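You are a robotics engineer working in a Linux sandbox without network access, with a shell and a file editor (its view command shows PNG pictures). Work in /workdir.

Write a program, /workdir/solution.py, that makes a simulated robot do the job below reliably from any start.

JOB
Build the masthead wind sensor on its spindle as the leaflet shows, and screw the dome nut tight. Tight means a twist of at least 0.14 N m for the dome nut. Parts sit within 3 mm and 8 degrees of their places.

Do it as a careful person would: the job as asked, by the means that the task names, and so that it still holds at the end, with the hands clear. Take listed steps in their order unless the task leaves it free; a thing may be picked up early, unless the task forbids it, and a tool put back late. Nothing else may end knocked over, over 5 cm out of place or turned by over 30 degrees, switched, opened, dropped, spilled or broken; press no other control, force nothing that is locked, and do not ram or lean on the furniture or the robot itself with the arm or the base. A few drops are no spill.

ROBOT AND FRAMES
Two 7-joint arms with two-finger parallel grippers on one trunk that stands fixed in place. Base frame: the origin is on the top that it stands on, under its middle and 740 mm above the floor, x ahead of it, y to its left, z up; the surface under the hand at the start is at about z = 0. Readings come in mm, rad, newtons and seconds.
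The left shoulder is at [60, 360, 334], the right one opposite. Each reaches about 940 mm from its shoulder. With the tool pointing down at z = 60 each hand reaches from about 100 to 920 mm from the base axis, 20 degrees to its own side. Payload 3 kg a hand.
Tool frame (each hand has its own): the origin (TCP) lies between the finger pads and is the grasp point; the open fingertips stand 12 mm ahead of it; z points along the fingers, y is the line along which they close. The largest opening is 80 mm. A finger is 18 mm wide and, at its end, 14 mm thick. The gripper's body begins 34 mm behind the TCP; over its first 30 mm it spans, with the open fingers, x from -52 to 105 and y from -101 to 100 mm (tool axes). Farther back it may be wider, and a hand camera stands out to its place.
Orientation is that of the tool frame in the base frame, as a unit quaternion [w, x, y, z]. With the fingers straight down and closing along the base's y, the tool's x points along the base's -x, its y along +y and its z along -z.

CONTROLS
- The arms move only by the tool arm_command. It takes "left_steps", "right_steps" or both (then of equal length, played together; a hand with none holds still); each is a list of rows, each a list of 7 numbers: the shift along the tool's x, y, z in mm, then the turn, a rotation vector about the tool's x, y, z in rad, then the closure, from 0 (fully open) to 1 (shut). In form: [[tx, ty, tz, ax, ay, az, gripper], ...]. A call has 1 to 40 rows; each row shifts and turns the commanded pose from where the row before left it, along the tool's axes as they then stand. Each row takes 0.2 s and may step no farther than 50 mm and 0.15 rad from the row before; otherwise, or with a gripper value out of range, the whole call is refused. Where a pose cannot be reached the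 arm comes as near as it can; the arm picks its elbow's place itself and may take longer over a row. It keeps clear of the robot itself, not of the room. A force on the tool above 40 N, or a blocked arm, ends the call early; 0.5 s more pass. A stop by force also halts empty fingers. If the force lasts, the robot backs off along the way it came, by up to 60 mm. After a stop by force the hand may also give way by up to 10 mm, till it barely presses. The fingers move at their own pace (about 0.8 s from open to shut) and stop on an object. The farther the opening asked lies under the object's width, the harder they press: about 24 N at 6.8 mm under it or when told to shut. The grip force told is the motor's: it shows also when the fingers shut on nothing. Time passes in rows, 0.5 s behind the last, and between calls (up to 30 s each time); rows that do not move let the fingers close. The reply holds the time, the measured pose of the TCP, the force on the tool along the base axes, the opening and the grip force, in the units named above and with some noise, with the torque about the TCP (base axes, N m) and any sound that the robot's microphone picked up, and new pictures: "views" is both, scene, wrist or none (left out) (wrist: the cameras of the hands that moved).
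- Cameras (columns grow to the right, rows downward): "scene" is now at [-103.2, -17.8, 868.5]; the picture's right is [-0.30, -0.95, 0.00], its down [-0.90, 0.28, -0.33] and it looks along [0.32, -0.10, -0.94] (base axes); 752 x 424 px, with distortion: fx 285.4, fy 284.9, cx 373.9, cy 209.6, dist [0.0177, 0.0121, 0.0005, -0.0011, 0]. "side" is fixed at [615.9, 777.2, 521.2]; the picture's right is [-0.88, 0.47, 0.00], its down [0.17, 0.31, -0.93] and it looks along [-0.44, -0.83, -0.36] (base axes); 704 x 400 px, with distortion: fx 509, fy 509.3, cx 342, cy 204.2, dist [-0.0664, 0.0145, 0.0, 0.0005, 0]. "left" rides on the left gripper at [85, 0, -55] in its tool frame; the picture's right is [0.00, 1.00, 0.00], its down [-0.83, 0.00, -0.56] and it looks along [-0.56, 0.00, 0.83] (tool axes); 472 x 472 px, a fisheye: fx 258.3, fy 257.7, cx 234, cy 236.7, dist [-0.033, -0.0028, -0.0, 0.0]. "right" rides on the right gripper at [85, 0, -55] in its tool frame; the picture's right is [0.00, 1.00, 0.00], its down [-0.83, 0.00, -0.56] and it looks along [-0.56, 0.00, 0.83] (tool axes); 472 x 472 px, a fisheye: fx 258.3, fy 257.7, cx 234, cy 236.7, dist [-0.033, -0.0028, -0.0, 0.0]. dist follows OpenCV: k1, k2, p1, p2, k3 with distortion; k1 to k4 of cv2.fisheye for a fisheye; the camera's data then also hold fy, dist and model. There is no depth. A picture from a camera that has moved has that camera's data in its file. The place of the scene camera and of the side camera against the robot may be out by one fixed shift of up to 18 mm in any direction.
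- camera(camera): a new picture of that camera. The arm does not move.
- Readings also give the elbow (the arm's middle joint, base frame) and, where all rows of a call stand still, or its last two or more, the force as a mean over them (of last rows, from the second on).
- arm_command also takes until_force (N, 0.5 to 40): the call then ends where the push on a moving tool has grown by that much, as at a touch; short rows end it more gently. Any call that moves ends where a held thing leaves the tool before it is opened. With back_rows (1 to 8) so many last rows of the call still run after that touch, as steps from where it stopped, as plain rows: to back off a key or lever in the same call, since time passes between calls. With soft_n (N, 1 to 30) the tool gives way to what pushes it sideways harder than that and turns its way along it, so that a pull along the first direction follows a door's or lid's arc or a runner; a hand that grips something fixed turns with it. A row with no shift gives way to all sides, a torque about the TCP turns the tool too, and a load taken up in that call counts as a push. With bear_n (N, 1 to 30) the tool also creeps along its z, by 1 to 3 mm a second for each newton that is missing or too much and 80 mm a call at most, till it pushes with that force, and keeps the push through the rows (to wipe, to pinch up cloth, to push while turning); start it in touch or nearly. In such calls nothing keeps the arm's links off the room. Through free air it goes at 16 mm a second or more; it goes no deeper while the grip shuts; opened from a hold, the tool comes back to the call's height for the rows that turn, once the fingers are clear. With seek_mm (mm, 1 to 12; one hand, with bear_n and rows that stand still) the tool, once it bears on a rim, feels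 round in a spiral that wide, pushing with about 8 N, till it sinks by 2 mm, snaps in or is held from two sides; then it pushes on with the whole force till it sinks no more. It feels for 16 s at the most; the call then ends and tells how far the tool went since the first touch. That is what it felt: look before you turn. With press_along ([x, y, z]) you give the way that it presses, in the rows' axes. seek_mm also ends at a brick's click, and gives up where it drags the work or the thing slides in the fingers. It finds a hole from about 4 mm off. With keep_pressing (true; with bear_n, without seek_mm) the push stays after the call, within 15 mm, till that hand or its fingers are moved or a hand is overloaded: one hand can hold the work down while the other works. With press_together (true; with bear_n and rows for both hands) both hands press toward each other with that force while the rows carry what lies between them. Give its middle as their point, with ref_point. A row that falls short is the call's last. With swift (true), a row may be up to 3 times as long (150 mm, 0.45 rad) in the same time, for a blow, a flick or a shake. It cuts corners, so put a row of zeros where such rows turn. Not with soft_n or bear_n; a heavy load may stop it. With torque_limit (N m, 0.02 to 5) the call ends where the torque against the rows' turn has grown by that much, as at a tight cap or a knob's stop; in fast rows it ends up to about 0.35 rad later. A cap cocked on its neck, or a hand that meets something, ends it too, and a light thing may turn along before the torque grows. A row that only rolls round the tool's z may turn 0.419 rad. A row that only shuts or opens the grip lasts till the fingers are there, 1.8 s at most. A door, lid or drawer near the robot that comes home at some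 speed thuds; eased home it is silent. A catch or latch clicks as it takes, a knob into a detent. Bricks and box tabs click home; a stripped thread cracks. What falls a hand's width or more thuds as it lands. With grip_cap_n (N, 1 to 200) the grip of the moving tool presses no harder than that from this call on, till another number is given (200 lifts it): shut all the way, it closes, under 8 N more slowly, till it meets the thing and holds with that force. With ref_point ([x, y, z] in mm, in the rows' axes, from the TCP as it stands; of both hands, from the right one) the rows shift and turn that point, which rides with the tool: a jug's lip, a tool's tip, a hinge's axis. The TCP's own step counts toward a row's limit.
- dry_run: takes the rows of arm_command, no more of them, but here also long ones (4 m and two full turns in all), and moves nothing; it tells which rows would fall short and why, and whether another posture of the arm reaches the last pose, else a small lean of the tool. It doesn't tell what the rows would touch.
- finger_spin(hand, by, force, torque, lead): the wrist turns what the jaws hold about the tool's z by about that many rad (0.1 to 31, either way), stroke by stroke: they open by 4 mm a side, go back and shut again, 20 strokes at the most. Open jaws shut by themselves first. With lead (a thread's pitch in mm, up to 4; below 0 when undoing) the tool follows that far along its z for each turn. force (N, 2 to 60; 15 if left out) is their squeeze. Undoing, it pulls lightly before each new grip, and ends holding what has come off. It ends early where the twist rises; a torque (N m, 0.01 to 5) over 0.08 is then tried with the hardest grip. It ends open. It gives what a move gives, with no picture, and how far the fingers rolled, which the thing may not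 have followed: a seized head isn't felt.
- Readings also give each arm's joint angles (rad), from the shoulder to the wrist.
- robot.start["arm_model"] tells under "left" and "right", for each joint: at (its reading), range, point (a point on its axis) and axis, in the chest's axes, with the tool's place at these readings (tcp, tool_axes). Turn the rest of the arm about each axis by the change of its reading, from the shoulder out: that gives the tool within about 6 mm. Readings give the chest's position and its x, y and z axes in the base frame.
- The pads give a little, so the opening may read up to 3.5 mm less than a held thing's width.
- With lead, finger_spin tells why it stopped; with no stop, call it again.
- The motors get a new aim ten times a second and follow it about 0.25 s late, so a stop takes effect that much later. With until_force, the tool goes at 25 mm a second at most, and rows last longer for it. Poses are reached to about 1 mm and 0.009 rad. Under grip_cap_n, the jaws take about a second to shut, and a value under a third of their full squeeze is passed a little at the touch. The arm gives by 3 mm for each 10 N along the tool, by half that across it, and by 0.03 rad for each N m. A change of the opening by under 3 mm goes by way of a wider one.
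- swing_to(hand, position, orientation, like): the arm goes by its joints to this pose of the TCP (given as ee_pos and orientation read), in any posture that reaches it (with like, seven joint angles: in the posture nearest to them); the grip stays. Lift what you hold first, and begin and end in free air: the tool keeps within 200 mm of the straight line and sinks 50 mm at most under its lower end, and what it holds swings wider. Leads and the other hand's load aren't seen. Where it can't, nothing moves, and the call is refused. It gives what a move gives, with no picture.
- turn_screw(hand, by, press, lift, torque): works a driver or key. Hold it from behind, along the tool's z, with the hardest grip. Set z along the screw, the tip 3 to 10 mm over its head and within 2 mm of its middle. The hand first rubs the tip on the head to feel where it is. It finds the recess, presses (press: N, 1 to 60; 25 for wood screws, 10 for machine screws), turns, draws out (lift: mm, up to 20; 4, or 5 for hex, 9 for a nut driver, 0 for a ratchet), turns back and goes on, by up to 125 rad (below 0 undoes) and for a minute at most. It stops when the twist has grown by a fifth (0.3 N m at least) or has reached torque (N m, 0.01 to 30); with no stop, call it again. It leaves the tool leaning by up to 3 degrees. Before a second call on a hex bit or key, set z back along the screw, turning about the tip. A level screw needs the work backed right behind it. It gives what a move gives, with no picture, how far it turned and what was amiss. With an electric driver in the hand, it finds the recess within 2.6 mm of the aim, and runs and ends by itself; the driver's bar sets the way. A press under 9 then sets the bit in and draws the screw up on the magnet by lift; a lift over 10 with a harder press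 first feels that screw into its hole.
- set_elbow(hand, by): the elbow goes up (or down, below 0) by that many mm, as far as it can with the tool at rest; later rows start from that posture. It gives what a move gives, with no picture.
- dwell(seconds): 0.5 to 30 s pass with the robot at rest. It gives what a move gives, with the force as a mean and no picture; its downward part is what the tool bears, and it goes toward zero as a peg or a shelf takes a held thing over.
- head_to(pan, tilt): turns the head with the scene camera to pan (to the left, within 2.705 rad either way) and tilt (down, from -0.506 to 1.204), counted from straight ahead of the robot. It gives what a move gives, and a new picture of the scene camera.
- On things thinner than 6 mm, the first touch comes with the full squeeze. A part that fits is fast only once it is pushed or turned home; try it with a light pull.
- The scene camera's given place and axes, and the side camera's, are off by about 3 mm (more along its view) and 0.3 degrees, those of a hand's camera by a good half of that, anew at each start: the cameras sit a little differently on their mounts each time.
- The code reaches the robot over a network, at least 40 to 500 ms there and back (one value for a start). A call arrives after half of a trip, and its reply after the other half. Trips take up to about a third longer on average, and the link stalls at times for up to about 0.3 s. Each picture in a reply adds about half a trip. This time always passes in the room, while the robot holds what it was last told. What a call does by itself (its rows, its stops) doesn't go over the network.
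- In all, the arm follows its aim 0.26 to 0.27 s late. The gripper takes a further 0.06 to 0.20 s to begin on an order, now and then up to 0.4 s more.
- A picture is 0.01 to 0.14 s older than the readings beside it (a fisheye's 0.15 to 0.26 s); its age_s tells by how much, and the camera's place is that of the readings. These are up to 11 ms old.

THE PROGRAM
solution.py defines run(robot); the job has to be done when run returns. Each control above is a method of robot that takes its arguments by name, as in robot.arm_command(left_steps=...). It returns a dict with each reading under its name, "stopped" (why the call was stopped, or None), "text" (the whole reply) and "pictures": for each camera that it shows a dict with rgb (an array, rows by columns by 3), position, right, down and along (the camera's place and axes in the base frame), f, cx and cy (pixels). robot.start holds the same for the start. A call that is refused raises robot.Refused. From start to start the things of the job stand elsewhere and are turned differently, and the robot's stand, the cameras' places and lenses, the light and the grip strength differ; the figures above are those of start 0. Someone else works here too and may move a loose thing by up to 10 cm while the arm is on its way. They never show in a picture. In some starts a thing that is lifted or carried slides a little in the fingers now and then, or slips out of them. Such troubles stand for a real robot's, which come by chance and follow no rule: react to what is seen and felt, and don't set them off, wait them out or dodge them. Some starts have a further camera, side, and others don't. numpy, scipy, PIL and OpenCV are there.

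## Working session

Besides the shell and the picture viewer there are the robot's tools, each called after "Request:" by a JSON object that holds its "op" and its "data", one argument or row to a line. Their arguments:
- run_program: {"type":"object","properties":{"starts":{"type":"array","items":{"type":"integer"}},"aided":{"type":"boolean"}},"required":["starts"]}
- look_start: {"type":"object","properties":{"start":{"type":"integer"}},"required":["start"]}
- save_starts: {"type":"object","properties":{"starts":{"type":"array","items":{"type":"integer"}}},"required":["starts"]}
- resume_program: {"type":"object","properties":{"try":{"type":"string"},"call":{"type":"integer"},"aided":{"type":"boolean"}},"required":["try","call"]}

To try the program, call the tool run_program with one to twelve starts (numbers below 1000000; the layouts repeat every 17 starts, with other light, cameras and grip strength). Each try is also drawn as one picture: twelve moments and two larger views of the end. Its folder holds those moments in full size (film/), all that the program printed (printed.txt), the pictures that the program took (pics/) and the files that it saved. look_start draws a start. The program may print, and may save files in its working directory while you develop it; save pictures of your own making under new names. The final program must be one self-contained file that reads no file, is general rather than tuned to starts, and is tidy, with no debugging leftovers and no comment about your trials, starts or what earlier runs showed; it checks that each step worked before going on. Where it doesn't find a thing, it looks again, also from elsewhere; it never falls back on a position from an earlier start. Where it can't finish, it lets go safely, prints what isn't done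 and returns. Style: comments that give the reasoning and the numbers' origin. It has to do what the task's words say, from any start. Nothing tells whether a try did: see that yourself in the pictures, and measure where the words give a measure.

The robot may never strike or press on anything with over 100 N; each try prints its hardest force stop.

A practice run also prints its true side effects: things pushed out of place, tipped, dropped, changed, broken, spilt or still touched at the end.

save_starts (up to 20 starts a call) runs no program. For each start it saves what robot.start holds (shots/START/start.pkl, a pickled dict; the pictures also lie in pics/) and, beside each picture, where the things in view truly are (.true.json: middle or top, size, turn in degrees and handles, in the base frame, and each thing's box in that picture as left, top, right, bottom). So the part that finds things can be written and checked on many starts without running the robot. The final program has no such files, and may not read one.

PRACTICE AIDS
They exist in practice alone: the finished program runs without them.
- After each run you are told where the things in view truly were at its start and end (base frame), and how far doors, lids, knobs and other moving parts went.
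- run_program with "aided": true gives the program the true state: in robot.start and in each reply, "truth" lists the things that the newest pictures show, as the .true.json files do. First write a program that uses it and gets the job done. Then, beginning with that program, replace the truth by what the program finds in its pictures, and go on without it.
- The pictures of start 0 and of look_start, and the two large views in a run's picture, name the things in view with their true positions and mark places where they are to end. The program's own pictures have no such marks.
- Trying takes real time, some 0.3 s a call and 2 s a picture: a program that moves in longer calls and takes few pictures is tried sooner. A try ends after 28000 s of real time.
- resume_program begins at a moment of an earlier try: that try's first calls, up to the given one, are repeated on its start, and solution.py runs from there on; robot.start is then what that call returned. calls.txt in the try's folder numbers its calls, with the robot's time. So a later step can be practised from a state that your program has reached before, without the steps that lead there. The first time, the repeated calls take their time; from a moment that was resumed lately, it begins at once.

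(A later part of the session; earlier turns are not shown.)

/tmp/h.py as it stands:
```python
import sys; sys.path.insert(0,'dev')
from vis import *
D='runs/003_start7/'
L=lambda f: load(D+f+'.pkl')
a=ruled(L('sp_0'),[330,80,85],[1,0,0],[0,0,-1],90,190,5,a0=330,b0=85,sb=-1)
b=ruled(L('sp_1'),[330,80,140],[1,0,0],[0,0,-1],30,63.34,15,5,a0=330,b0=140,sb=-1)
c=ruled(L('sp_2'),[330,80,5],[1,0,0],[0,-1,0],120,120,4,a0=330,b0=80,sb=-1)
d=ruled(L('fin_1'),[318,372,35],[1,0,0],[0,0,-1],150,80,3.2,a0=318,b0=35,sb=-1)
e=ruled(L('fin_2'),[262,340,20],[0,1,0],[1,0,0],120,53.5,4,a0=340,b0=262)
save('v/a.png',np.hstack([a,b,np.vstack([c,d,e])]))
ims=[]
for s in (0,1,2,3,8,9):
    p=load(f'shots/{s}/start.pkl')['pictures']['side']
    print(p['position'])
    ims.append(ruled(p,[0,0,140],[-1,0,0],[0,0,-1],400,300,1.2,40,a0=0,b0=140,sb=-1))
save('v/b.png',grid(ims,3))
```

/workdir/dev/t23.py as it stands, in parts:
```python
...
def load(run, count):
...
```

```bash
cd /workdir && cat dev/keep/src_v4/c_sight.py; cat dev/h.py
```

```text
# ---------------------------------------------------------------------------------------------
# The gripper's own shape (tool frame), measured with the other hand's camera
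# ---------------------------------------------------------------------------------------------
DOWN = np.diag([-1., 1., -1., 1.])      # the fingers straight down
# The hand camera's nominal place and axes, from the robot's description.
CAMERA = pose(np.array([[0, 1, 0], [-0.8268, 0, -0.5624], [-0.5624, 0, 0.8268]]).T, (85, 0, -55))


def hand_boxes(opening):
    """Middles and half sizes of the boxes that make up a gripper."""
    w = opening / 2
    boxes = [((-19, 19), (-103, 103), (-107, -34)),                                # body
             ((-44, 44), (-44, 44), (-160, -92)), ((-20, 20), (-103, 103), (-150, -107)),   # flange, handle
             ((-53, -19), (-16, 16), (-83, -42)),                                  # the box on its back
             ((19, 50), (-5, 5), (-97, -79)), ((50, 80), (-5, 5), (-86, -68)),     # the camera's strut
             ((73, 110), (-14, 14), (-88, -49))]                                   # the camera
    for s in (1, -1):                                                              # a finger, from its pad up
        boxes += [((-9, 9), (s * w, s * (w + 14)), (-9, 12)), ((-10, 10), (s * (w + 8), s * (w + 21)), (-16, -4)),
                  ((-10.5, 10.5), (s * (w + 12), s * (w + 27)), (-34, -14))]
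    boxes = np.array(boxes, float)
    return boxes.mean(2), np.abs(boxes[..., 1] - boxes[..., 0]) / 2


def hand_hides(T, opening, eye, points, grow=0.):
    """Which points a gripper at pose T, grown by so many mm, hides from the eye."""
    mid, half = hand_boxes(opening)
    a, b = apply(inv(T), eye), apply(inv(T), points)
    keep = (np.abs(a - mid) > half + 6).any(1)          # a camera isn't hidden by its own housing
    d = (b - a)[:, None] + 1e-9
    t1, t2 = (mid[keep] - half[keep] - grow - a) / d, (mid[keep] + half[keep] + grow - a) / d
    enter, leave = np.minimum(t1, t2).max(2), np.maximum(t1, t2).min(2)
    return ((enter < leave) & (leave > 0) & (enter < 1)).any(1)


def eye_pose(point, azimuth, elevation, distance, roll=0.):
    """The tool pose from which the hand's camera looks at the point along that way (degrees)."""
    a, e = rad(azimuth), rad(elevation)
    look, right = np.array([np.cos(a) * np.cos(e), np.sin(a) * np.cos(e), -np.sin(e)]), np.array([-np.sin(a), np.cos(a), 0])
    return pose(np.stack([right, np.cross(look, right), look], 1), point - distance * look) @ turn(EZ, roll) @ inv(CAMERA)


# ---------------------------------------------------------------------------------------------
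# Fitting shapes to the edges in the hand cameras' pictures
# ---------------------------------------------------------------------------------------------
class View:
    """A fisheye picture, the pose T of its camera, and the grippers and links that may be in it."""

    def __init__(self, picture, mount, seat, grippers, links=()):
        self.rgb, self.grippers, self.links = np.ascontiguousarray(picture['rgb']), grippers, links
        self.mount, self.seat, self.T = mount, seat, mount @ twist(seat)
        self.focal, self.centre = np.array([picture['f'], picture['fy']]), np.array([picture['cx'], picture['cy']])
        self.dist = np.asarray(picture['dist'], float)
        # Grey parts are as bright as the bench, so colour differences count as edges too.
        r, g, b = np.moveaxis(self.rgb.astype(np.float32) / 255, 2, 0)
        self.tones = np.dstack([(r + g + b) / 3, 1.5 * (g - (r + b) / 2), r - b])

    def lens(self, P):
        r = np.hypot(P[..., 0], P[..., 1]) + 1e-9
        theta = np.arctan2(r, P[..., 2])
        gain = theta * np.polyval([*self.dist[3::-1], 1], theta ** 2) / r
        return P[..., :2] * gain[..., None] * self.focal + self.centre

    def project(self, points):
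        return self.lens(apply(inv(self.T), points))

    def shows(self, points, blockers=()):
        """Which points are inside the fisheye's circle and not behind an arm or a known thing."""
        uv, eye = self.project(points), self.T[:3, 3]
        ok = (norm(uv - self.centre, axis=1) < 0.56 * len(self.rgb)) & (uv > 5).all(1) & (uv < len(self.rgb) - 6).all(1)
        for T, opening in self.grippers:
            ok[ok] = ~hand_hides(T, opening, eye, points[ok], 0.7)
        sight = points - eye
        for middle, radius in self.links:       # the balls round the links are a little too large
            along = np.clip(sight @ (middle - eye) / (sight * sight).sum(1), 0, 1)
            ok &= norm(eye + along[:, None] * sight - middle, axis=1) > 0.85 * radius
        for shape, T in blockers:
            for solid in shape.solids:
                ok[ok] = ~solid.hides(apply(inv(T), eye), apply(inv(T), points[ok]))
        return ok

    def colours(self):
        """How far each pixel has each of the kit's colours (0 to 1). Log ratios against the green bench
        close by cancel shade and colour cast. The bounds lie between the values measured on the things."""
        def ramp(x, zero, one):
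            return np.clip((x - zero) / (one - zero), 0, 1)

        def blur(image):
            small = cv2.resize(image, None, fx=0.25, fy=0.25, interpolation=cv2.INTER_AREA)
            spread = sum(w * cv2.GaussianBlur(small, (0, 0), s) for s, w in ((1.5, 1), (5, 0.1), (15, 0.01)))
            return cv2.resize(spread, image.shape[::-1])
        r, g, b = np.moveaxis(np.log(cv2.GaussianBlur(self.rgb.astype(np.float32), (0, 0), 0.7) + 8), 2, 0)
        green, warm, light = g - (r + b) / 2, r - b, (r + g + b) / 3
        likely = (green > 0.07) & (green < 0.35) & (np.abs(warm) < 0.4) & (light > 3.6)
        usual = np.median(np.c_[green[likely], warm[likely]], 0) if likely.sum() > 2000 else (0.14, 0.)
        green = green / np.float32(usual[0])
        bench = np.exp(-((green - 1) / 0.3) ** 2) * (np.abs(warm - usual[1]) < 0.3) * (light > 3.5) + np.float32(1e-6)
        warm, light = [x - blur(x * bench) / blur(bench) for x in (warm, light)]
        plain = ramp(green, 0.7, 0.45) * ramp(warm, 0.35, 0.2) * ramp(warm, -0.8, -0.55)
        benchlike = ramp(green, 0.45, 0.75) * ramp(green, 1.8, 1.5) * ramp(np.abs(warm), 0.35, 0.2)
        return {'bench': benchlike * ramp(light, -1.2, -0.9),
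                'plain': plain, 'black': ramp(light, -0.5, -0.9) * ramp(green, 1.1, 0.7) * ramp(np.abs(warm), 0.7, 0.5),
                'grey': plain * ramp(light, -1.3, -0.7) * np.maximum(ramp(light, 0.5, 0.25), ramp(warm, -0.01, -0.06)),
                'white': plain * ramp(light, 0.1, 0.4) * ramp(warm, -0.12, -0.05), 'blue': ramp(warm, -0.55, -0.9),
                'yellow': ramp(warm, 0.25, 0.6) * ramp(green, 1., 1.6), 'orange': ramp(warm, 0.3, 0.7) * ramp(green, 0.3, -0.2),
                'wood': ramp(warm, 0.25, 0.45) * ramp(green, -0.3, 0.1) * ramp(green, 1.6, 1.2)}


def read(image, uv):
    uv = uv.astype(np.float32)
    return cv2.remap(image, uv[..., 0], uv[..., 1], cv2.INTER_CUBIC, borderMode=cv2.BORDER_REPLICATE)


class Edges:
    """For each edge sample of a shape, the edges of a picture within `reach` px across it."""

    def __init__(self, view, shape, T, reach, blockers):
        i = shape.edges_seen(apply(inv(T), view.T[:3, 3]))
        i = i[view.shows(apply(T, shape.points[i]), blockers)]
        self.count = len(i)
        if not self.count:
            return
        C = inv(view.T) @ T
        self.P = apply(C, shape.points[i])
        uv = view.lens(self.P)
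        slope = np.stack([view.lens(self.P + 0.01 * e) - uv for e in np.eye(3)], 2) / 0.01
        step, outward = [np.einsum('nij,nj->ni', slope, v[i] @ C[:3, :3].T) for v in (shape.step, shape.outward)]
        along = unit(step)
        across = along[:, ::-1] * [-1, 1]
        across *= np.where((outward * across).sum(1) < 0, -1, 1)[:, None]
        self.pull = np.einsum('ni,nij->nj', across, slope)      # px across the edge for each mm
        self.span, self.owner = np.minimum(norm(step, axis=1), 4), shape.owner[i]
        offsets = np.arange(-reach - 1.5, reach + 1.6, 0.5)
        line = uv[:, None] + offsets[:, None] * across[:, None]
        profile = sum(read(view.tones, line + a * along[:, None]) for a in (-1.2, 0, 1.2)) / 3
        rise = profile[:, 3:] - profile[:, :-3]
        size = norm(rise, axis=2)
        a, b, c = size[:, :-2], size[:, 1:-1], size[:, 2:]
        self.at = offsets[1:-4] + 0.75 + 0.25 * np.clip((a - c) / np.minimum(a - 2 * b + c, -1e-9), -1, 1)
        # A step counts against the brightness around it, so that black parts and shade aren't lost.
        contrast = b / (0.12 + (profile[:, 4:-1, 0] + profile[:, 1:-4, 0]) / 2)
        peak = (b >= a) & (b > c) & (~shape.hole[i, None] | (rise[:, 1:-1, 0] > 0))
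        self.sure = peak * contrast ** 2 / (contrast ** 2 + 0.07 ** 2)
        self.worth = self.sure * (0.35 + 0.65 * np.minimum(contrast / 0.35, 1))

    def choose(self, moved, spread):
        """Each sample's distance to its likeliest edge, and that edge's weight."""
        miss = self.at - moved[:, None]
        like = self.worth / (1 + (miss / spread) ** 2) ** 2
        best = np.arange(self.count), like.argmax(1)
        return miss[best], like[best] * self.span / 2

    def support(self, moved):
        return (self.sure * np.exp(-0.5 * ((self.at - moved[:, None]) / 0.9) ** 2)).max(1)


COARSE = ((10, 4.), (7, 2.5), (4, 1.5), (2, 0.8))       # (search reach, tolerance) in px, round by round
FINE = ((4, 1.5), (2, 0.8), (2, 0.6))


def fit(shape, T, views, sigma, rounds=COARSE, blockers=(), camera=None, axes=np.eye(3)):
    """Refine the pose T, which is believed to within sigma (mm along the three axes, degrees round
    them). Returns the pose and the share of the shape's edges that the pictures bear out. With
    `camera` (a 6-vector, changed in place) the camera's seat on its hand is fitted as well."""
    # The seat is off by about 2 mm (more along the view) and 0.2 degrees.
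    weight = np.diag(1 / np.r_[sigma[:3], rad(sigma[3:]), [2, 2, 3, *rad([0.2] * 3)] if camera is not None else [1e-6] * 6] ** 2)
    for corner in (np.s_[:3, :3], np.s_[3:6, 3:6]):
        weight[corner] = axes @ weight[corner] @ axes.T
    first, mid, score = T, apply(T, shape.mid), 0.
    for reach, spread in rounds:
        centre, found = apply(T, shape.mid), []
        for view in views:
            if camera is not None:
                view.T = view.mount @ twist(camera)
            e = Edges(view, shape, T, reach, blockers)
            if e.count:
                pull = e.pull @ view.T[:3, :3].T
                found.append((e, np.c_[pull, np.cross(apply(view.T, e.P) - centre, pull), -e.pull, -np.cross(e.P, e.pull)]))
        if sum(e.count for e, _ in found) < 15:
            return T, 0.
        drift = np.r_[centre - mid, rotvec(T[:3, :3] @ first[:3, :3].T), np.zeros(6) if camera is None else camera]
        x = np.zeros(12)
        for _ in range(6):
            H, g = weight, -weight @ (drift + x)
            for e, J in found:
                miss, w = e.choose(J @ x, spread)
                H, g = H + J.T @ (J * w[:, None]), g + J.T @ (w * miss)
            x = x + np.linalg.solve(H, g)
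        T = shift(*x[:3]) @ about(centre, pose(rot(x[3:6]))) @ T
        if camera is not None:
            camera += x[6:]
        score = sum(e.support(J @ x) @ e.span for e, J in found) / sum(e.span.sum() for e, _ in found)
    return T, score


def evidence(shape, T, views, blockers):
    """The length of edge (px) that the pictures bear out, beyond the 30 % that any pose gets by chance.
    Unlike the share, it doesn't favour a pose that hides most of the shape."""
    return sum((e.support(np.zeros(e.count)) - 0.3) @ e.span for e in (Edges(v, shape, T, 2, blockers) for v in views) if e.count)


def best_fit(shape, guesses, views, sigma, blockers=(), rounds=COARSE, axes=np.eye(3)):
    fits = [fit(shape, G, views, sigma, rounds, blockers, axes=axes)[0] for G in guesses]
    T = max(fits, key=lambda T: evidence(shape, T, views, blockers))
    return fit(shape, T, views, sigma, FINE, blockers, axes=axes)


# ---------------------------------------------------------------------------------------------
# Finding things: the pictures' colours are laid out on a plan of the bench, and a thing's
# outline from above is tried at every place and turn
# ---------------------------------------------------------------------------------------------
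class BenchPlan:
    CELL = 2.

    def __init__(self, views, low, high, blockers=()):
        self.views, self.low, self.blockers, self.layers = views, np.asarray(low, float), blockers, {}
        self.grid = np.dstack(np.meshgrid(*[np.arange(a, b, self.CELL) for a, b in zip(low, high)]))
        self.free = np.ones(self.grid.shape[:2], np.float32)        # not taken up by a known thing
        for x, y, radius in ((0, 0, 58), (60, 360, 82), (60, -360, 82)):      # the camera stand and the arms' feet
            self.free *= norm(self.grid - (x, y), axis=2) > radius

    def layer(self, colour, height):
        """The colour's share at that height. Near and steep views count most: they smear least."""
        height = 8 * round(height / 8)
        if height not in self.layers:
            P = np.dstack([self.grid, np.full(self.free.shape, height)]).astype(np.float32)
            coarse, seen = P[2::4, 2::4], []
            for view in self.views:
                d = view.T[:3, 3] - coarse
                shown = view.shows(coarse.reshape(-1, 3), self.blockers).reshape(d.shape[:2])
                weight = shown * (300 * d[..., 2] / (d * d).sum(2)) ** 3
                seen.append((view, view.project(P), cv2.resize(weight.astype(np.float32), self.free.shape[::-1])))
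            total = sum(w for _, _, w in seen) + 1e-4
            self.layers[height] = functools.cache(lambda c: sum(read(view.colours[c], uv) * w for view, uv, w in seen) / total)
        return self.free * self.layers[height](colour)

    def outline(self, solids, T, size, origin):
        mask = np.zeros(size, np.uint8)
        for solid in solids:
            corners = (apply(T, solid.corners)[:, :2] - origin) / self.CELL
            cv2.fillConvexPoly(mask, cv2.convexHull(np.round(16 * corners).astype(np.int32)), 1, shift=4)
        return mask

    def take_out(self, shape, T):
        self.free *= 1 - self.outline(shape.solids, T, self.free.shape, self.low)

    def candidates(self, solids, rest, turns, count):
        """The best (score, pose) of a thing that rests so: by the share of each solid's colour within
        its outline, less that share in a rim 8 mm wide. Bench in the rim counts for it."""
        corners, groups = np.vstack([apply(rest, s.corners) for s in solids]), {}
        n, height = int(norm(corners[:, :2], axis=1).max() / self.CELL) + 6, (corners[:, 2].min() + corners[:, 2].max()) / 2
        for solid in solids:
            if not solid.flat:
                groups.setdefault(solid.colour, []).append(solid)
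        scores = np.zeros((len(turns), *self.free.shape), np.float32)
        for colour, group in groups.items():
            layer = self.layer(colour, height) - 0.5 * self.layer('bench', height)
            for score, a in zip(scores, turns):
                masks = np.array([self.outline([s], turn(EZ, a) @ rest, (2 * n + 1,) * 2, -n * self.CELL) for s in group])
                wide, near = [cv2.dilate(masks.max(0), cv2.getStructuringElement(cv2.MORPH_ELLIPSE, (w, w))) for w in (9, 3)]
                kernel = (masks / masks.sum((1, 2), keepdims=True)).mean(0) - (wide - near) / (wide - near).sum()
                score += cv2.filter2D(layer, -1, kernel.astype(np.float32), borderType=cv2.BORDER_CONSTANT) / len(groups)
        found = []
        for _ in range(count):
            k, row, column = np.unravel_index(scores.argmax(), scores.shape)
            found.append((scores[k, row, column] / 1.5, shift(*self.grid[row, column], 0) @ turn(EZ, turns[k]) @ rest))
            # The next one has to lie 20 mm or 40 degrees from this one.
            alike = np.abs(wrap(np.asarray(turns) - turns[k])) < 40
            scores[alike, max(0, row - 10):row + 11, max(0, column - 10):column + 11] = -1
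        return found
# dev harness, appended after the src pieces
import pickle, time, sys, os, copy
from PIL import Image
np.set_printoptions(precision=2, suppress=True, linewidth=170)
class Spy:
    """counts calls, keeps the last reply"""
    def __init__(s, robot, n=0): s.r, s.n, s.start, s.Refused, s.last, s.truth = robot, n, robot.start, robot.Refused, robot.start, robot.start.get('truth')
    def __getattr__(s, k):
        f = getattr(s.r, k)
        def g(**kw):
            s.n += 1
            r = f(**kw)
            if 'clock' in r: s.last = r
            if r.get('truth'): s.truth = r['truth']
            if r.get('stopped'): print('   [%d] %s stopped: %s' % (s.n, k, r['stopped']))
            if 'sound' in r and r['sound']: print('   [%d] sound: %s' % (s.n, r['sound']))
            return r
        return g
def checkpoint(job, tag):
    r = job.robot
    ref = lambda v: ('part', v.name) if isinstance(v, Part) else v
    d = {k: v for k, v in job.__dict__.items() if k not in ('parts', 'room', 'arms', 'left', 'right', 'robot', 'dbgviews', 'fixtures')}
    d['_fix'] = [T for _, T in job.fixtures]
    d['_parts'] = [{k: ref(v) for k, v in p.__dict__.items() if k != 'shape'} for p in job.parts.values()]
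    d['_things'] = job.room.things
    d['_arms'] = [{k: ref(v) for k, v in a.__dict__.items() if k != 'other'} for a in job.arms]
    d['_n'] = r.n
    pickle.dump(d, open(f'ck_{tag}.pkl', 'wb'))
    print(f'== checkpoint {tag} at call {r.n} clock {r.last.get("clock")}', flush=True)
def restore(cls, robot, path):
    d = pickle.load(open(path, 'rb')); job = cls.__new__(cls)
    job.room = Room(); job.room.things = d.pop('_things'); job.parts = {}
    for pd in d.pop('_parts'):
        p = Part(pd['name']); p.__dict__.update(pd); job.parts[p.name] = p
    job.fixtures = list(zip([LEAFLET] + RACKS[::-1], d.pop('_fix', [])))
    arms = []
    for ad in d.pop('_arms'):
        a = Arm.__new__(Arm); a.claim = None; a.trail = []; a.__dict__.update(ad); arms.append(a)
    for o in arms + list(job.parts.values()):
        for k, v in list(o.__dict__.items()):
            if isinstance(v, tuple) and len(v) == 2 and isinstance(v[0], str) and v[0] == 'part': setattr(o, k, job.parts[v[1]])
    job.arms = job.left, job.right = arms; arms[0].other, arms[1].other = arms[1], arms[0]
    job.robot = Spy(robot, d.pop('_n')) if robot is not None else None; job.__dict__.update(d)
    return job
def truth_pose(t):
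    c = shift(*t['centre']) @ turn(EZ, t['yaw']); n = t['name']
    if n == 'cup arm': return c @ turn(EY, -14) @ turn(EX, 88) @ shift(-28.7, 5.5, -4)
    if n == 'nose weight': return c @ turn(EY, 16.5) @ shift(-24, 0, 1.2) if t['tilt'] < 45 else c @ turn(EX, 90) @ shift(-24, 0, 1.2)
    if n == 'tail fin': return c @ turn(EY, 2.3) @ shift(-58.3, 0, -9.5)
    return shift(*t['centre'][:2], t['foot_top_z'][0]) @ turn(EZ, t['yaw'])
def truth_survey(job, truth):
    T = {t['name']: t for t in truth}; f = np.array(T['tail fin']['centre'], float)
    B = np.array([f[0] + 2, f[1] - 292, 0]); job.set_base(shift(*B))
    job.room.put('racks', B + np.vstack([box_cloud((-73, -48), (207, 310), (0, 24), 5), box_cloud((-33, -8), (-352, -188), (0, 24), 5)]), 2)
    L = T['leaflet']; TL = shift(*L['centre'][:2], 0) @ turn(EZ, L['yaw'] + 90)
    P = box_cloud((0, 10), (-210, 210), (0, 265), 14); P[:, 0] += -97 + P[:, 2] * 0.47
    job.room.put('leaflet', apply(TL, np.vstack([P, box_cloud((-60, 97), (-180, 180), (0, 10), 30)])), 10)
    k = 0
    for t in truth:
        if t['name'] == 'leaflet': continue
        n = t['name']
        if n == 'cup arm': k += 1; n += f' {k}'
        job.parts[n] = Part(n); job.parts[n].sure = True; job.set_part(job.parts[n], truth_pose(t))
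def overlay(view, items, centre=None, fov=130, n=480, g=0.65):
    """virtual pinhole crop around centre with model edges"""
    if centre is None: centre = apply(items[0][1], items[0][0].mid)
    eye = view.T[:3, 3]; a = unit(centre - eye); up = EZ if abs(a[2]) < 0.97 else -view.T[:3, 1]
    r = unit(np.cross(a, up)); d = np.cross(a, r); s = n / fov; D = norm(centre - eye)
    t = (np.arange(n) + .5) / s - fov / 2
    m = view.project(centre + t[None, :, None] * r + t[:, None, None] * d)
    im = (255 * (read(view.rgb, m) / 255.) ** g).astype(np.uint8).copy()
    for (shape, T), col in zip(items, [(255, 0, 255), (0, 255, 255), (255, 255, 0), (0, 255, 0)] * 4):
        i = shape.edges_seen(apply(inv(T), eye)); P = apply(T, shape.points[i]); P = P[view.shows(P)] - eye
        P = P * (D / (P @ a))[:, None]
        for x, y in zip((P @ r + fov / 2) * s, (P @ d + fov / 2) * s):
            if 0 <= x < n and 0 <= y < n: im[int(y), int(x)] = col; im[int(y), min(int(x) + 1, n - 1)] = col
    return im
def sheet(f, ims, n=3):
    ims = list(ims)
    while len(ims) % n and len(ims) > n: ims.append(np.zeros_like(ims[0]))
    Image.fromarray(np.vstack([np.hstack(ims[i:i + n]) for i in range(0, len(ims), n)])).save(f)
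def keep(tag, **kw):
    def slim(v):
        if isinstance(v, View): d = dict(v.__dict__); d.pop('tones', None); d.pop('colours', None); return ('view', d)
        if isinstance(v, (list, tuple)): return [slim(x) for x in v]
        if isinstance(v, Shape): return ('shape', next((k for k, s in SHAPES.items() if s is v), 'base'))
        return v
    pickle.dump({k: slim(v) for k, v in kw.items()}, open(tag + '.pkl', 'wb'))
def unkeep(f):
    def fat(v):
        if isinstance(v, tuple) and v[0] == 'view':
            d = v[1]
            w = View(dict(rgb=d['rgb'], f=d['focal'][0], fy=d['focal'][1], cx=d['centre'][0], cy=d['centre'][1], dist=d['dist']), d['mount'], d.get('seat', np.zeros(6)), d['grippers'], d.get('links', ()))
            w.T = d['T']; return w
        if isinstance(v, tuple) and v[0] == 'shape': return SHAPES.get(v[1], BASE)
        if isinstance(v, list): return [fat(x) for x in v]
        return v
    return {k: fat(v) for k, v in pickle.load(open(f, 'rb')).items()}
def show(job, arm, tag=''):
    r = job.robot.last
    print(f'[{job.robot.n}]', tag, arm.name, 't', r['clock'], arm.T[:3, 3].round(1), 'F', arm.force, 'Tq', r[arm.name + '_torque'], 'open', arm.opening, r[arm.name + '_grip_force'], r['stopped'] or '', flush=True)
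def diff(A, B):
    return f'd={(A[:3, 3] - B[:3, 3]).round(2)} r={deg(rotvec(A[:3, :3] @ B[:3, :3].T)).round(1)}'
def truth_of(job, name):
    return [{k: t[k] for k in ('centre', 'yaw', 'tilt')} for t in job.robot.truth or [] if t['name'] == name]

def err(p, truth):
    G = min((truth_pose(t) for t in truth if t['name'] == p.kind), key=lambda G: norm(apply(G, p.shape.mid) - p.middle))
    r = angle(G[:3, 2], p.T[:3, 2]) if p.kind in ROUND else deg(norm(rotvec(G[:3, :3].T @ p.T[:3, :3])))
    return norm(apply(G, p.shape.mid) - p.middle), r
SNAPS = []
def snap(job, tag, views, items):
    if job.robot is None: return
    SNAPS.extend(overlay(v, items, None, 130, 320) for v in views)
    if os.environ.get('KEEP', '1') == '1': keep(f'v{job.robot.n:04d}_{tag}', vs=views, items=[[s, T] for s, T in items], parts={p.name: p.T for p in job.parts.values()}, base=job.base)
def flush(name):
    if SNAPS: sheet(name + '.png', SNAPS, 5); SNAPS.clear()

def dump(job, tag, views):
    if job.robot is not None and hasattr(job.robot, 'n'):
        keep(f'v{job.robot.n:04d}_{tag}', vs=views, parts={p.name: p.T for p in job.parts.values()}, base=job.base, fix=[T for _, T in job.fixtures], mounted=[p.name for p in job.parts.values() if p.mounted])
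```

```bash
cd /workdir && cat runs/054_start114/pics/440_right.json; python3 - <<'E'
import json,glob,cv2,numpy as np
fs=[f for f in sorted(glob.glob('runs/054_start114/pics/*.png')) if 370<int(f.split('/')[-1][:3])<=454]
ims=[]
for f in fs:
    j=json.load(open(f[:-4]+'.json')); print(f[-14:],np.round(j['position']),np.round(j['along'],2))
    im=cv2.resize(cv2.imread(f),(314,314)); cv2.putText(im,f.split('/')[-1][:-4],(4,16),0,0.55,(0,255,255),1); ims.append(im)
while len(ims)%6: ims.append(ims[0]*0)
cv2.imwrite('v/s114.png',np.vstack([np.hstack(ims[i:i+6]) for i in range(0,len(ims),6)]))
E
```

```text
{"position": [303.0, -31.5, 299.6], "right": [-0.0008, 1.0, 0.0032], "down": [0.9963, 0.0004, 0.0863], "along": [0.0862, 0.0033, -0.9963], "f": 258.3, "cx": 234.0, "cy": 236.7, "fy": 257.7, "dist": [-0.033, -0.0028, -0.0, 0.0], "model": "fisheye", "age_s": 0.217}/376_right.png [337. -39. 188.] [-0.27  0.16 -0.95]
/380_right.png [109. -10. 184.] [ 0.71  0.   -0.71]
s/384_left.png [377. 149. 268.] [ 0.08 -0.   -1.  ]
s/387_left.png [477. 359. 268.] [ 0.09 -0.   -1.  ]
s/390_left.png [256. 400. 268.] [ 0.09  0.   -1.  ]
s/393_left.png [153. 146. 268.] [ 0.06 -0.06 -1.  ]
/399_right.png [ 376. -152.  270.] [ 0.09 -0.   -1.  ]
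/403_right.png [ 475. -361.  270.] [ 0.09 -0.   -1.  ]
/406_right.png [ 255. -402.  270.] [ 0.09 -0.   -1.  ]
/409_right.png [ 152. -148.  269.] [ 0.06  0.06 -1.  ]
s/414_left.png [508. 398. 310.] [ 0.34 -0.   -0.94]
s/417_left.png [271. 539. 328.] [ 0.09 -0.   -1.  ]
s/422_left.png [ 60. 219. 328.] [ 0.   -0.09 -1.  ]
s/425_left.png [302.  30. 298.] [ 0.09 -0.   -1.  ]
/430_right.png [ 507. -402.  311.] [ 0.34 -0.   -0.94]
/433_right.png [ 270. -541.  330.] [ 0.09 -0.   -1.  ]
/437_right.png [  59. -221.  330.] [ 0.    0.09 -1.  ]
/440_right.png [303. -32. 300.] [ 0.09  0.   -1.  ]
s/446_left.png [410. 317. 142.] [ 0.41 -0.11 -0.91]
s/450_left.png [498. 198. 113.] [-0.18  0.68 -0.71]
s/454_left.png [459. 205. 118.] [-0.01  0.59 -0.81]
```

View /workdir/v/s114.png

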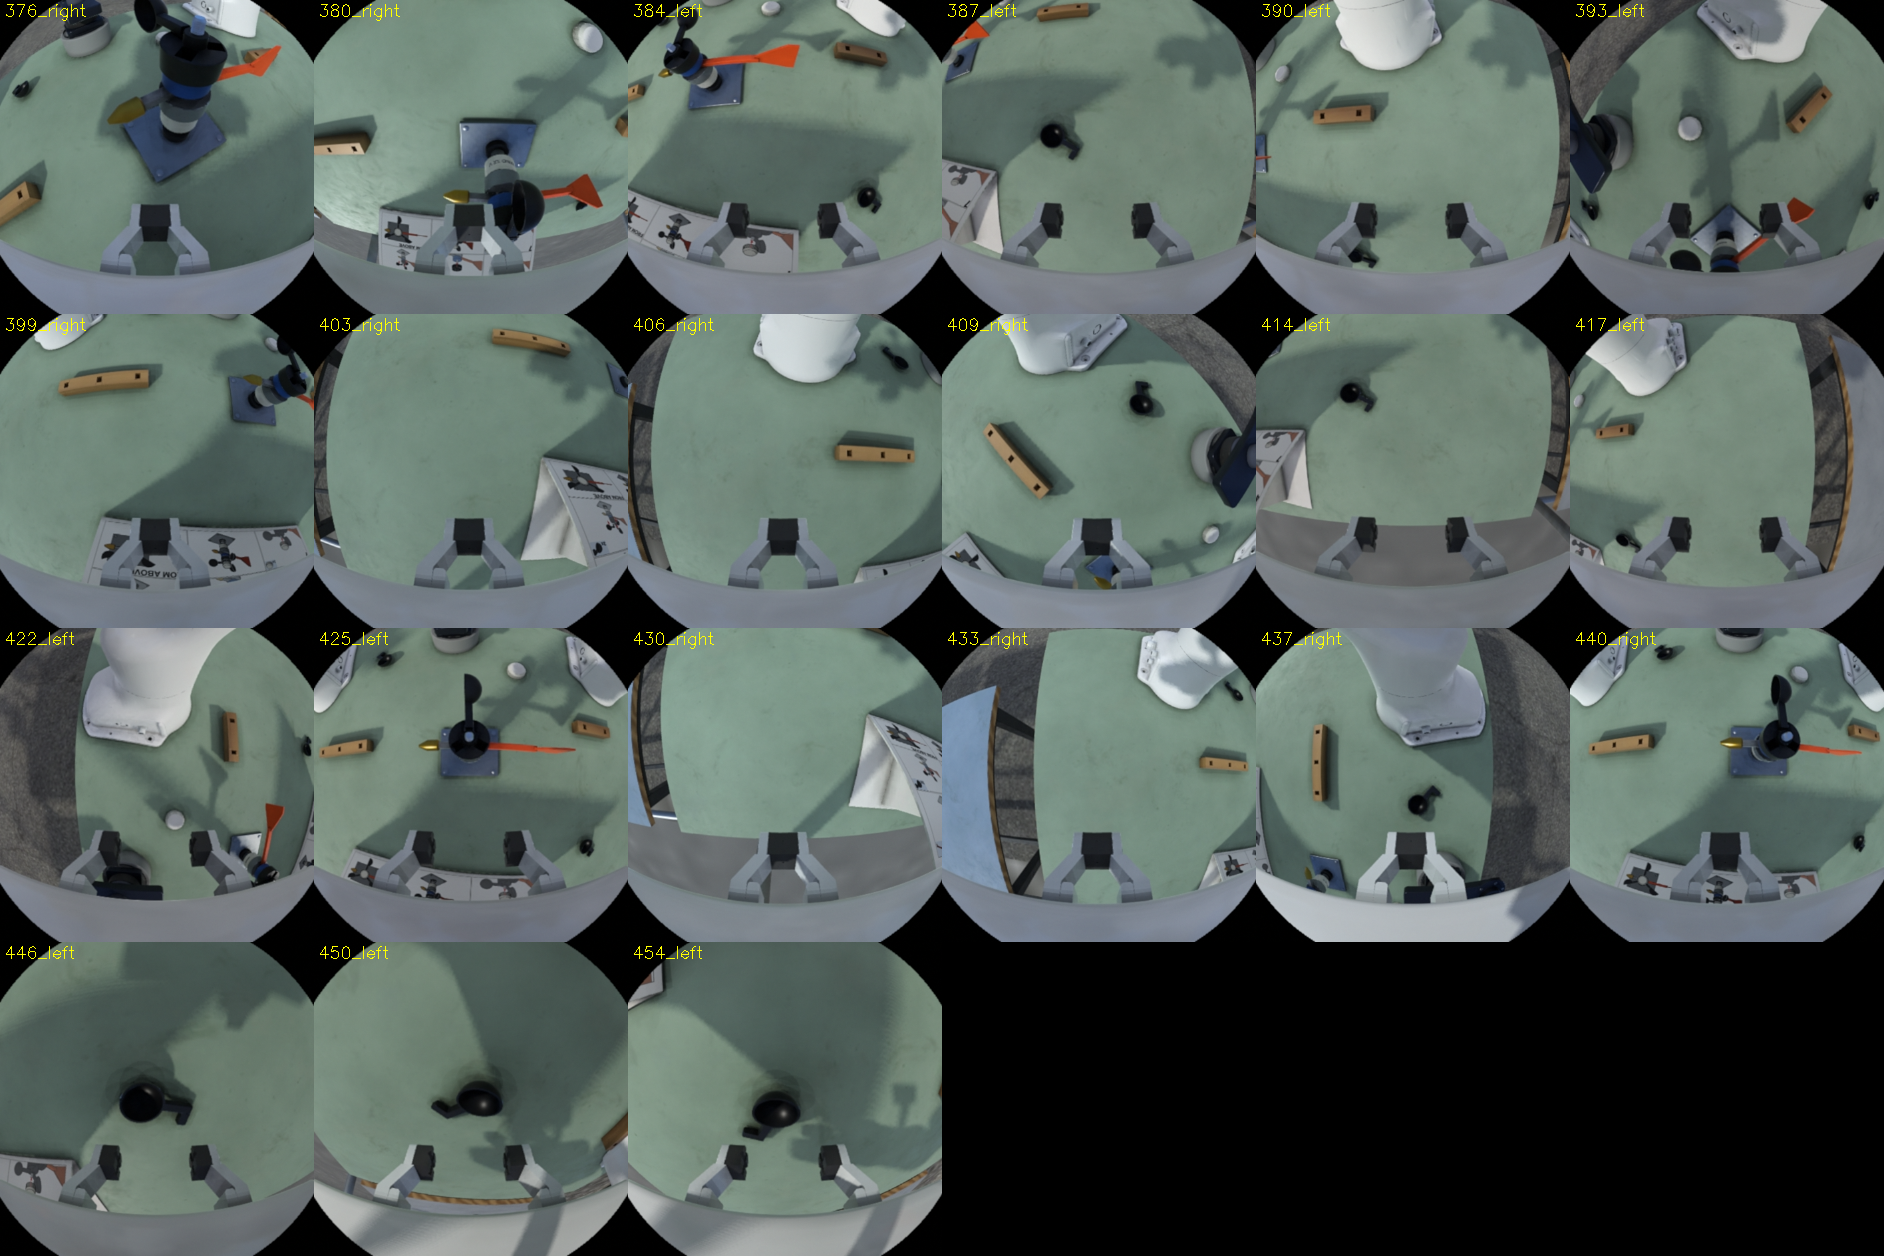

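```bash
cd /workdir && cat dev/t8.py; cat dev/t26.py; cat dev/t27.py; nproc; ls runs | tail -70 | tr '\n' ' '
```

```text
"""offline: every kind x rest at random places; simulate the mount loop"""
import sys; sys.path.insert(0, '/workdir/dev')
from t4 import *
import io, contextlib
def desc(s):
    G = s.T @ s.grasp.T; return f'{s.arm.name[0]}{s.cost:.1f}(l{angle(G[:3, 2], -EZ):.0f} w{s.grasp.width:.0f})'
class Dry(Builder):
    def fetch(s, part, plan): s.cur = part; s.story.append(('' if part is s.target else part.name + ':') + desc(plan.pick) + ('>' if plan.meeting else '-') + desc(plan.setting))
    def set_down(s, setting): s.set_part(s.cur, setting.T); s.story[-1] += ' aside'
    def shove(s, part, on_top, start, push): s.set_part(part, shift(*push[:3, 3] * 0.8) @ part.T); s.story.append(('drag ' if on_top else 'shove ') + desc(start) + str(push[:2, 3].round()))
    def turn_rotors(s, pick, way):
        for hub in SOCKETS:
            if s.parts[hub].mounted: s.set_rotor(s.parts[hub], way[-1] @ inv(way[0]) @ s.parts[hub].T)
        s.story.append(f'turn {apart(way[0], way[-1])[1]:.0f} ' + desc(pick))
    def insert(s, part, setting): s.record(part, setting.T)
    def release(s, arm, part): pass
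    def locate(s, part): part.sure = True; return True
    def recover(s): pass
def scene(n, name):
    job = setup(n); job.__class__ = Dry; job.robot.Refused = Setback
    job.headings['vane hub'] = 90; job.reserve()
    for k in KIT[:KIT.index(name)]: job.record(job.parts[k], job.places_for(job.parts[k])[0][0])
    return job
def trial(job, part, tries=6):
    job.story, job.target = [], part; out = io.StringIO(); t0 = time.process_time()
    with contextlib.redirect_stdout(out): ok = job.persist(job.mount, part, tries=tries)
    return ok, ' | '.join(job.story) + ' ' + ' '.join(sorted({l for l in out.getvalue().splitlines() if l.startswith('Setback')})) + f' [{time.process_time() - t0:.0f}s]'
def drop(job, part, k, rng, near):
    while True:
        xy = job.base[:2, 3] + rng.uniform(-near, near, 2) if near else rng.uniform((150, -400), (560, 400))
        T = shift(*xy, 0) @ turn(EZ, rng.uniform(0, 360)) @ RESTS[part.kind][k]
        if (np.abs(xy - job.base[:2, 3]) < (42, 50)).all(): T = up(5) @ T
        P = apply(T, part.shape.cloud); pts, m, tree = job.room.cloud((part.name,))
        rel = P - job.base[:3, 3]; hit = (np.abs(rel[:, :2]) < (42, 50)).all(1) & (rel[:, 2] < 4.5)
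        if cKDTree(pts[pts[:, 2] > 5.5]).query(P)[0].min() > 2 and not hit.any() and norm(rel[:, :2], axis=1).min() > 20 and xy[0] > 130 and xy[0] < 560:
            L = apply(inv(job.fixtures[0][1]), P)
            if not ((L[:, 0] > 0) & (np.abs(L[:, 1]) < 210)).any(): return T
if __name__ == '__main__':
    seed, count, near = map(int, sys.argv[1:4]); rng = np.random.default_rng(seed)
    names = sys.argv[4:] or ['vane hub', 'nose weight', 'tail fin', 'spacer collar', 'cup hub', 'cup arm 3', 'dome nut']
    for it in range(count):
        for name in names:
            kind = name.rstrip(' 123')
            for k in range(kind == 'tail fin', len(RESTS[kind])):
                n = int(rng.integers(17)); job = scene(n, name); part = job.parts[name]
                job.set_part(part, drop(job, part, k, rng, near)); at = part.middle[:2].round(); rel = (part.middle - job.base[:3, 3])[:2].round()
                T0 = part.T; ok, story = trial(job, part, 8)
                print('ok  ' if ok else 'FAIL', f'L{n:<2d} {name:13s} rest{k} at {at} rel {rel}', story, flush=True)
                if not ok: pickle.dump((n, name, T0), open(f'/workdir/dev/fail_{seed}_{it}_{kind[:4]}{k}.pkl', 'wb'))
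"""offline: round parts moved by up to 10 cm in their turn; only tight places are planned"""
from t8 import *
seed, count = map(int, sys.argv[1:3]); rng = np.random.default_rng(seed); total = 0
for it in range(count):
    n = int(rng.integers(17)); name = ROUND[rng.integers(4)]; job = scene(n, name); part = job.parts[name]
    pts, m, tree = job.room.cloud((name,))
    for _ in range(50):
        a = rng.uniform(0, 6.28); T = shift(*rng.uniform(50, 100) * np.array([np.cos(a), np.sin(a)]), 0) @ part.T
        P = apply(T, part.shape.cloud); d, j = tree.query(P); L = apply(inv(job.fixtures[0][1]), P)
        inside = any(norm(T[:2, 3] - c) < r for c, r in (((60, 360), 80), ((60, -360), 80), ((0, 0), 50))) or (T[0, 3] < 60 and 264 < abs(T[1, 3]) < 456)
        if d.min() > 5 and not inside and not ((L[:, 0] > 0) & (np.abs(L[:, 1]) < 210)).any(): break
    total += 1
    if (d - m[j]).min() > 35: continue
    job.set_part(part, T); ok, story = trial(job, part, 4)
    print('ok  ' if ok else 'FAIL', total, f'L{n:<2d} {name:13s} at {T[:2, 3].round()} rel {(T - job.base)[:2, 3].round()}', story, flush=True)
    if not ok: pickle.dump((n, name, T), open(f'/workdir/dev/moved_{seed}_{it}.pkl', 'wb'))
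print('total', total)
from t8 import *
for f in sys.argv[1:]:
    n, name, T = pickle.load(open(f, 'rb')); job = scene(n, name); part = job.parts[name]; job.set_part(part, T)
    print(f, n, name, T[:2, 3].round(), *trial(job, part, 4), flush=True)
2
029_start65 029_start66 030_start51 030_start55 030_start65 030_start66 031_start66 032_start66 033_start66 034_start66 035_start67 035_start68 035_start69 035_start70 036_start66 037_start66 038_start71 038_start72 038_start73 038_start74 039_start72 039_start74 040_start72 041_start72 042_start72 043_start72 044_start75 044_start76 044_start77 044_start78 045_start79 045_start80 045_start81 045_start82 047_start83 047_start84 047_start85 047_start99 048_start86 048_start87 048_start88 048_start89 049_start89 050_start90 050_start91 050_start92 050_start93 051_start94 051_start95 051_start96 051_start97 051_start98 052_start100 052_start101 052_start102 052_start103 052_start104 052_start111 053_start105 053_start106 053_start107 053_start108 053_start109 053_start110 054_start112 054_start113 054_start114 054_start115 054_start116 054_start119 
```

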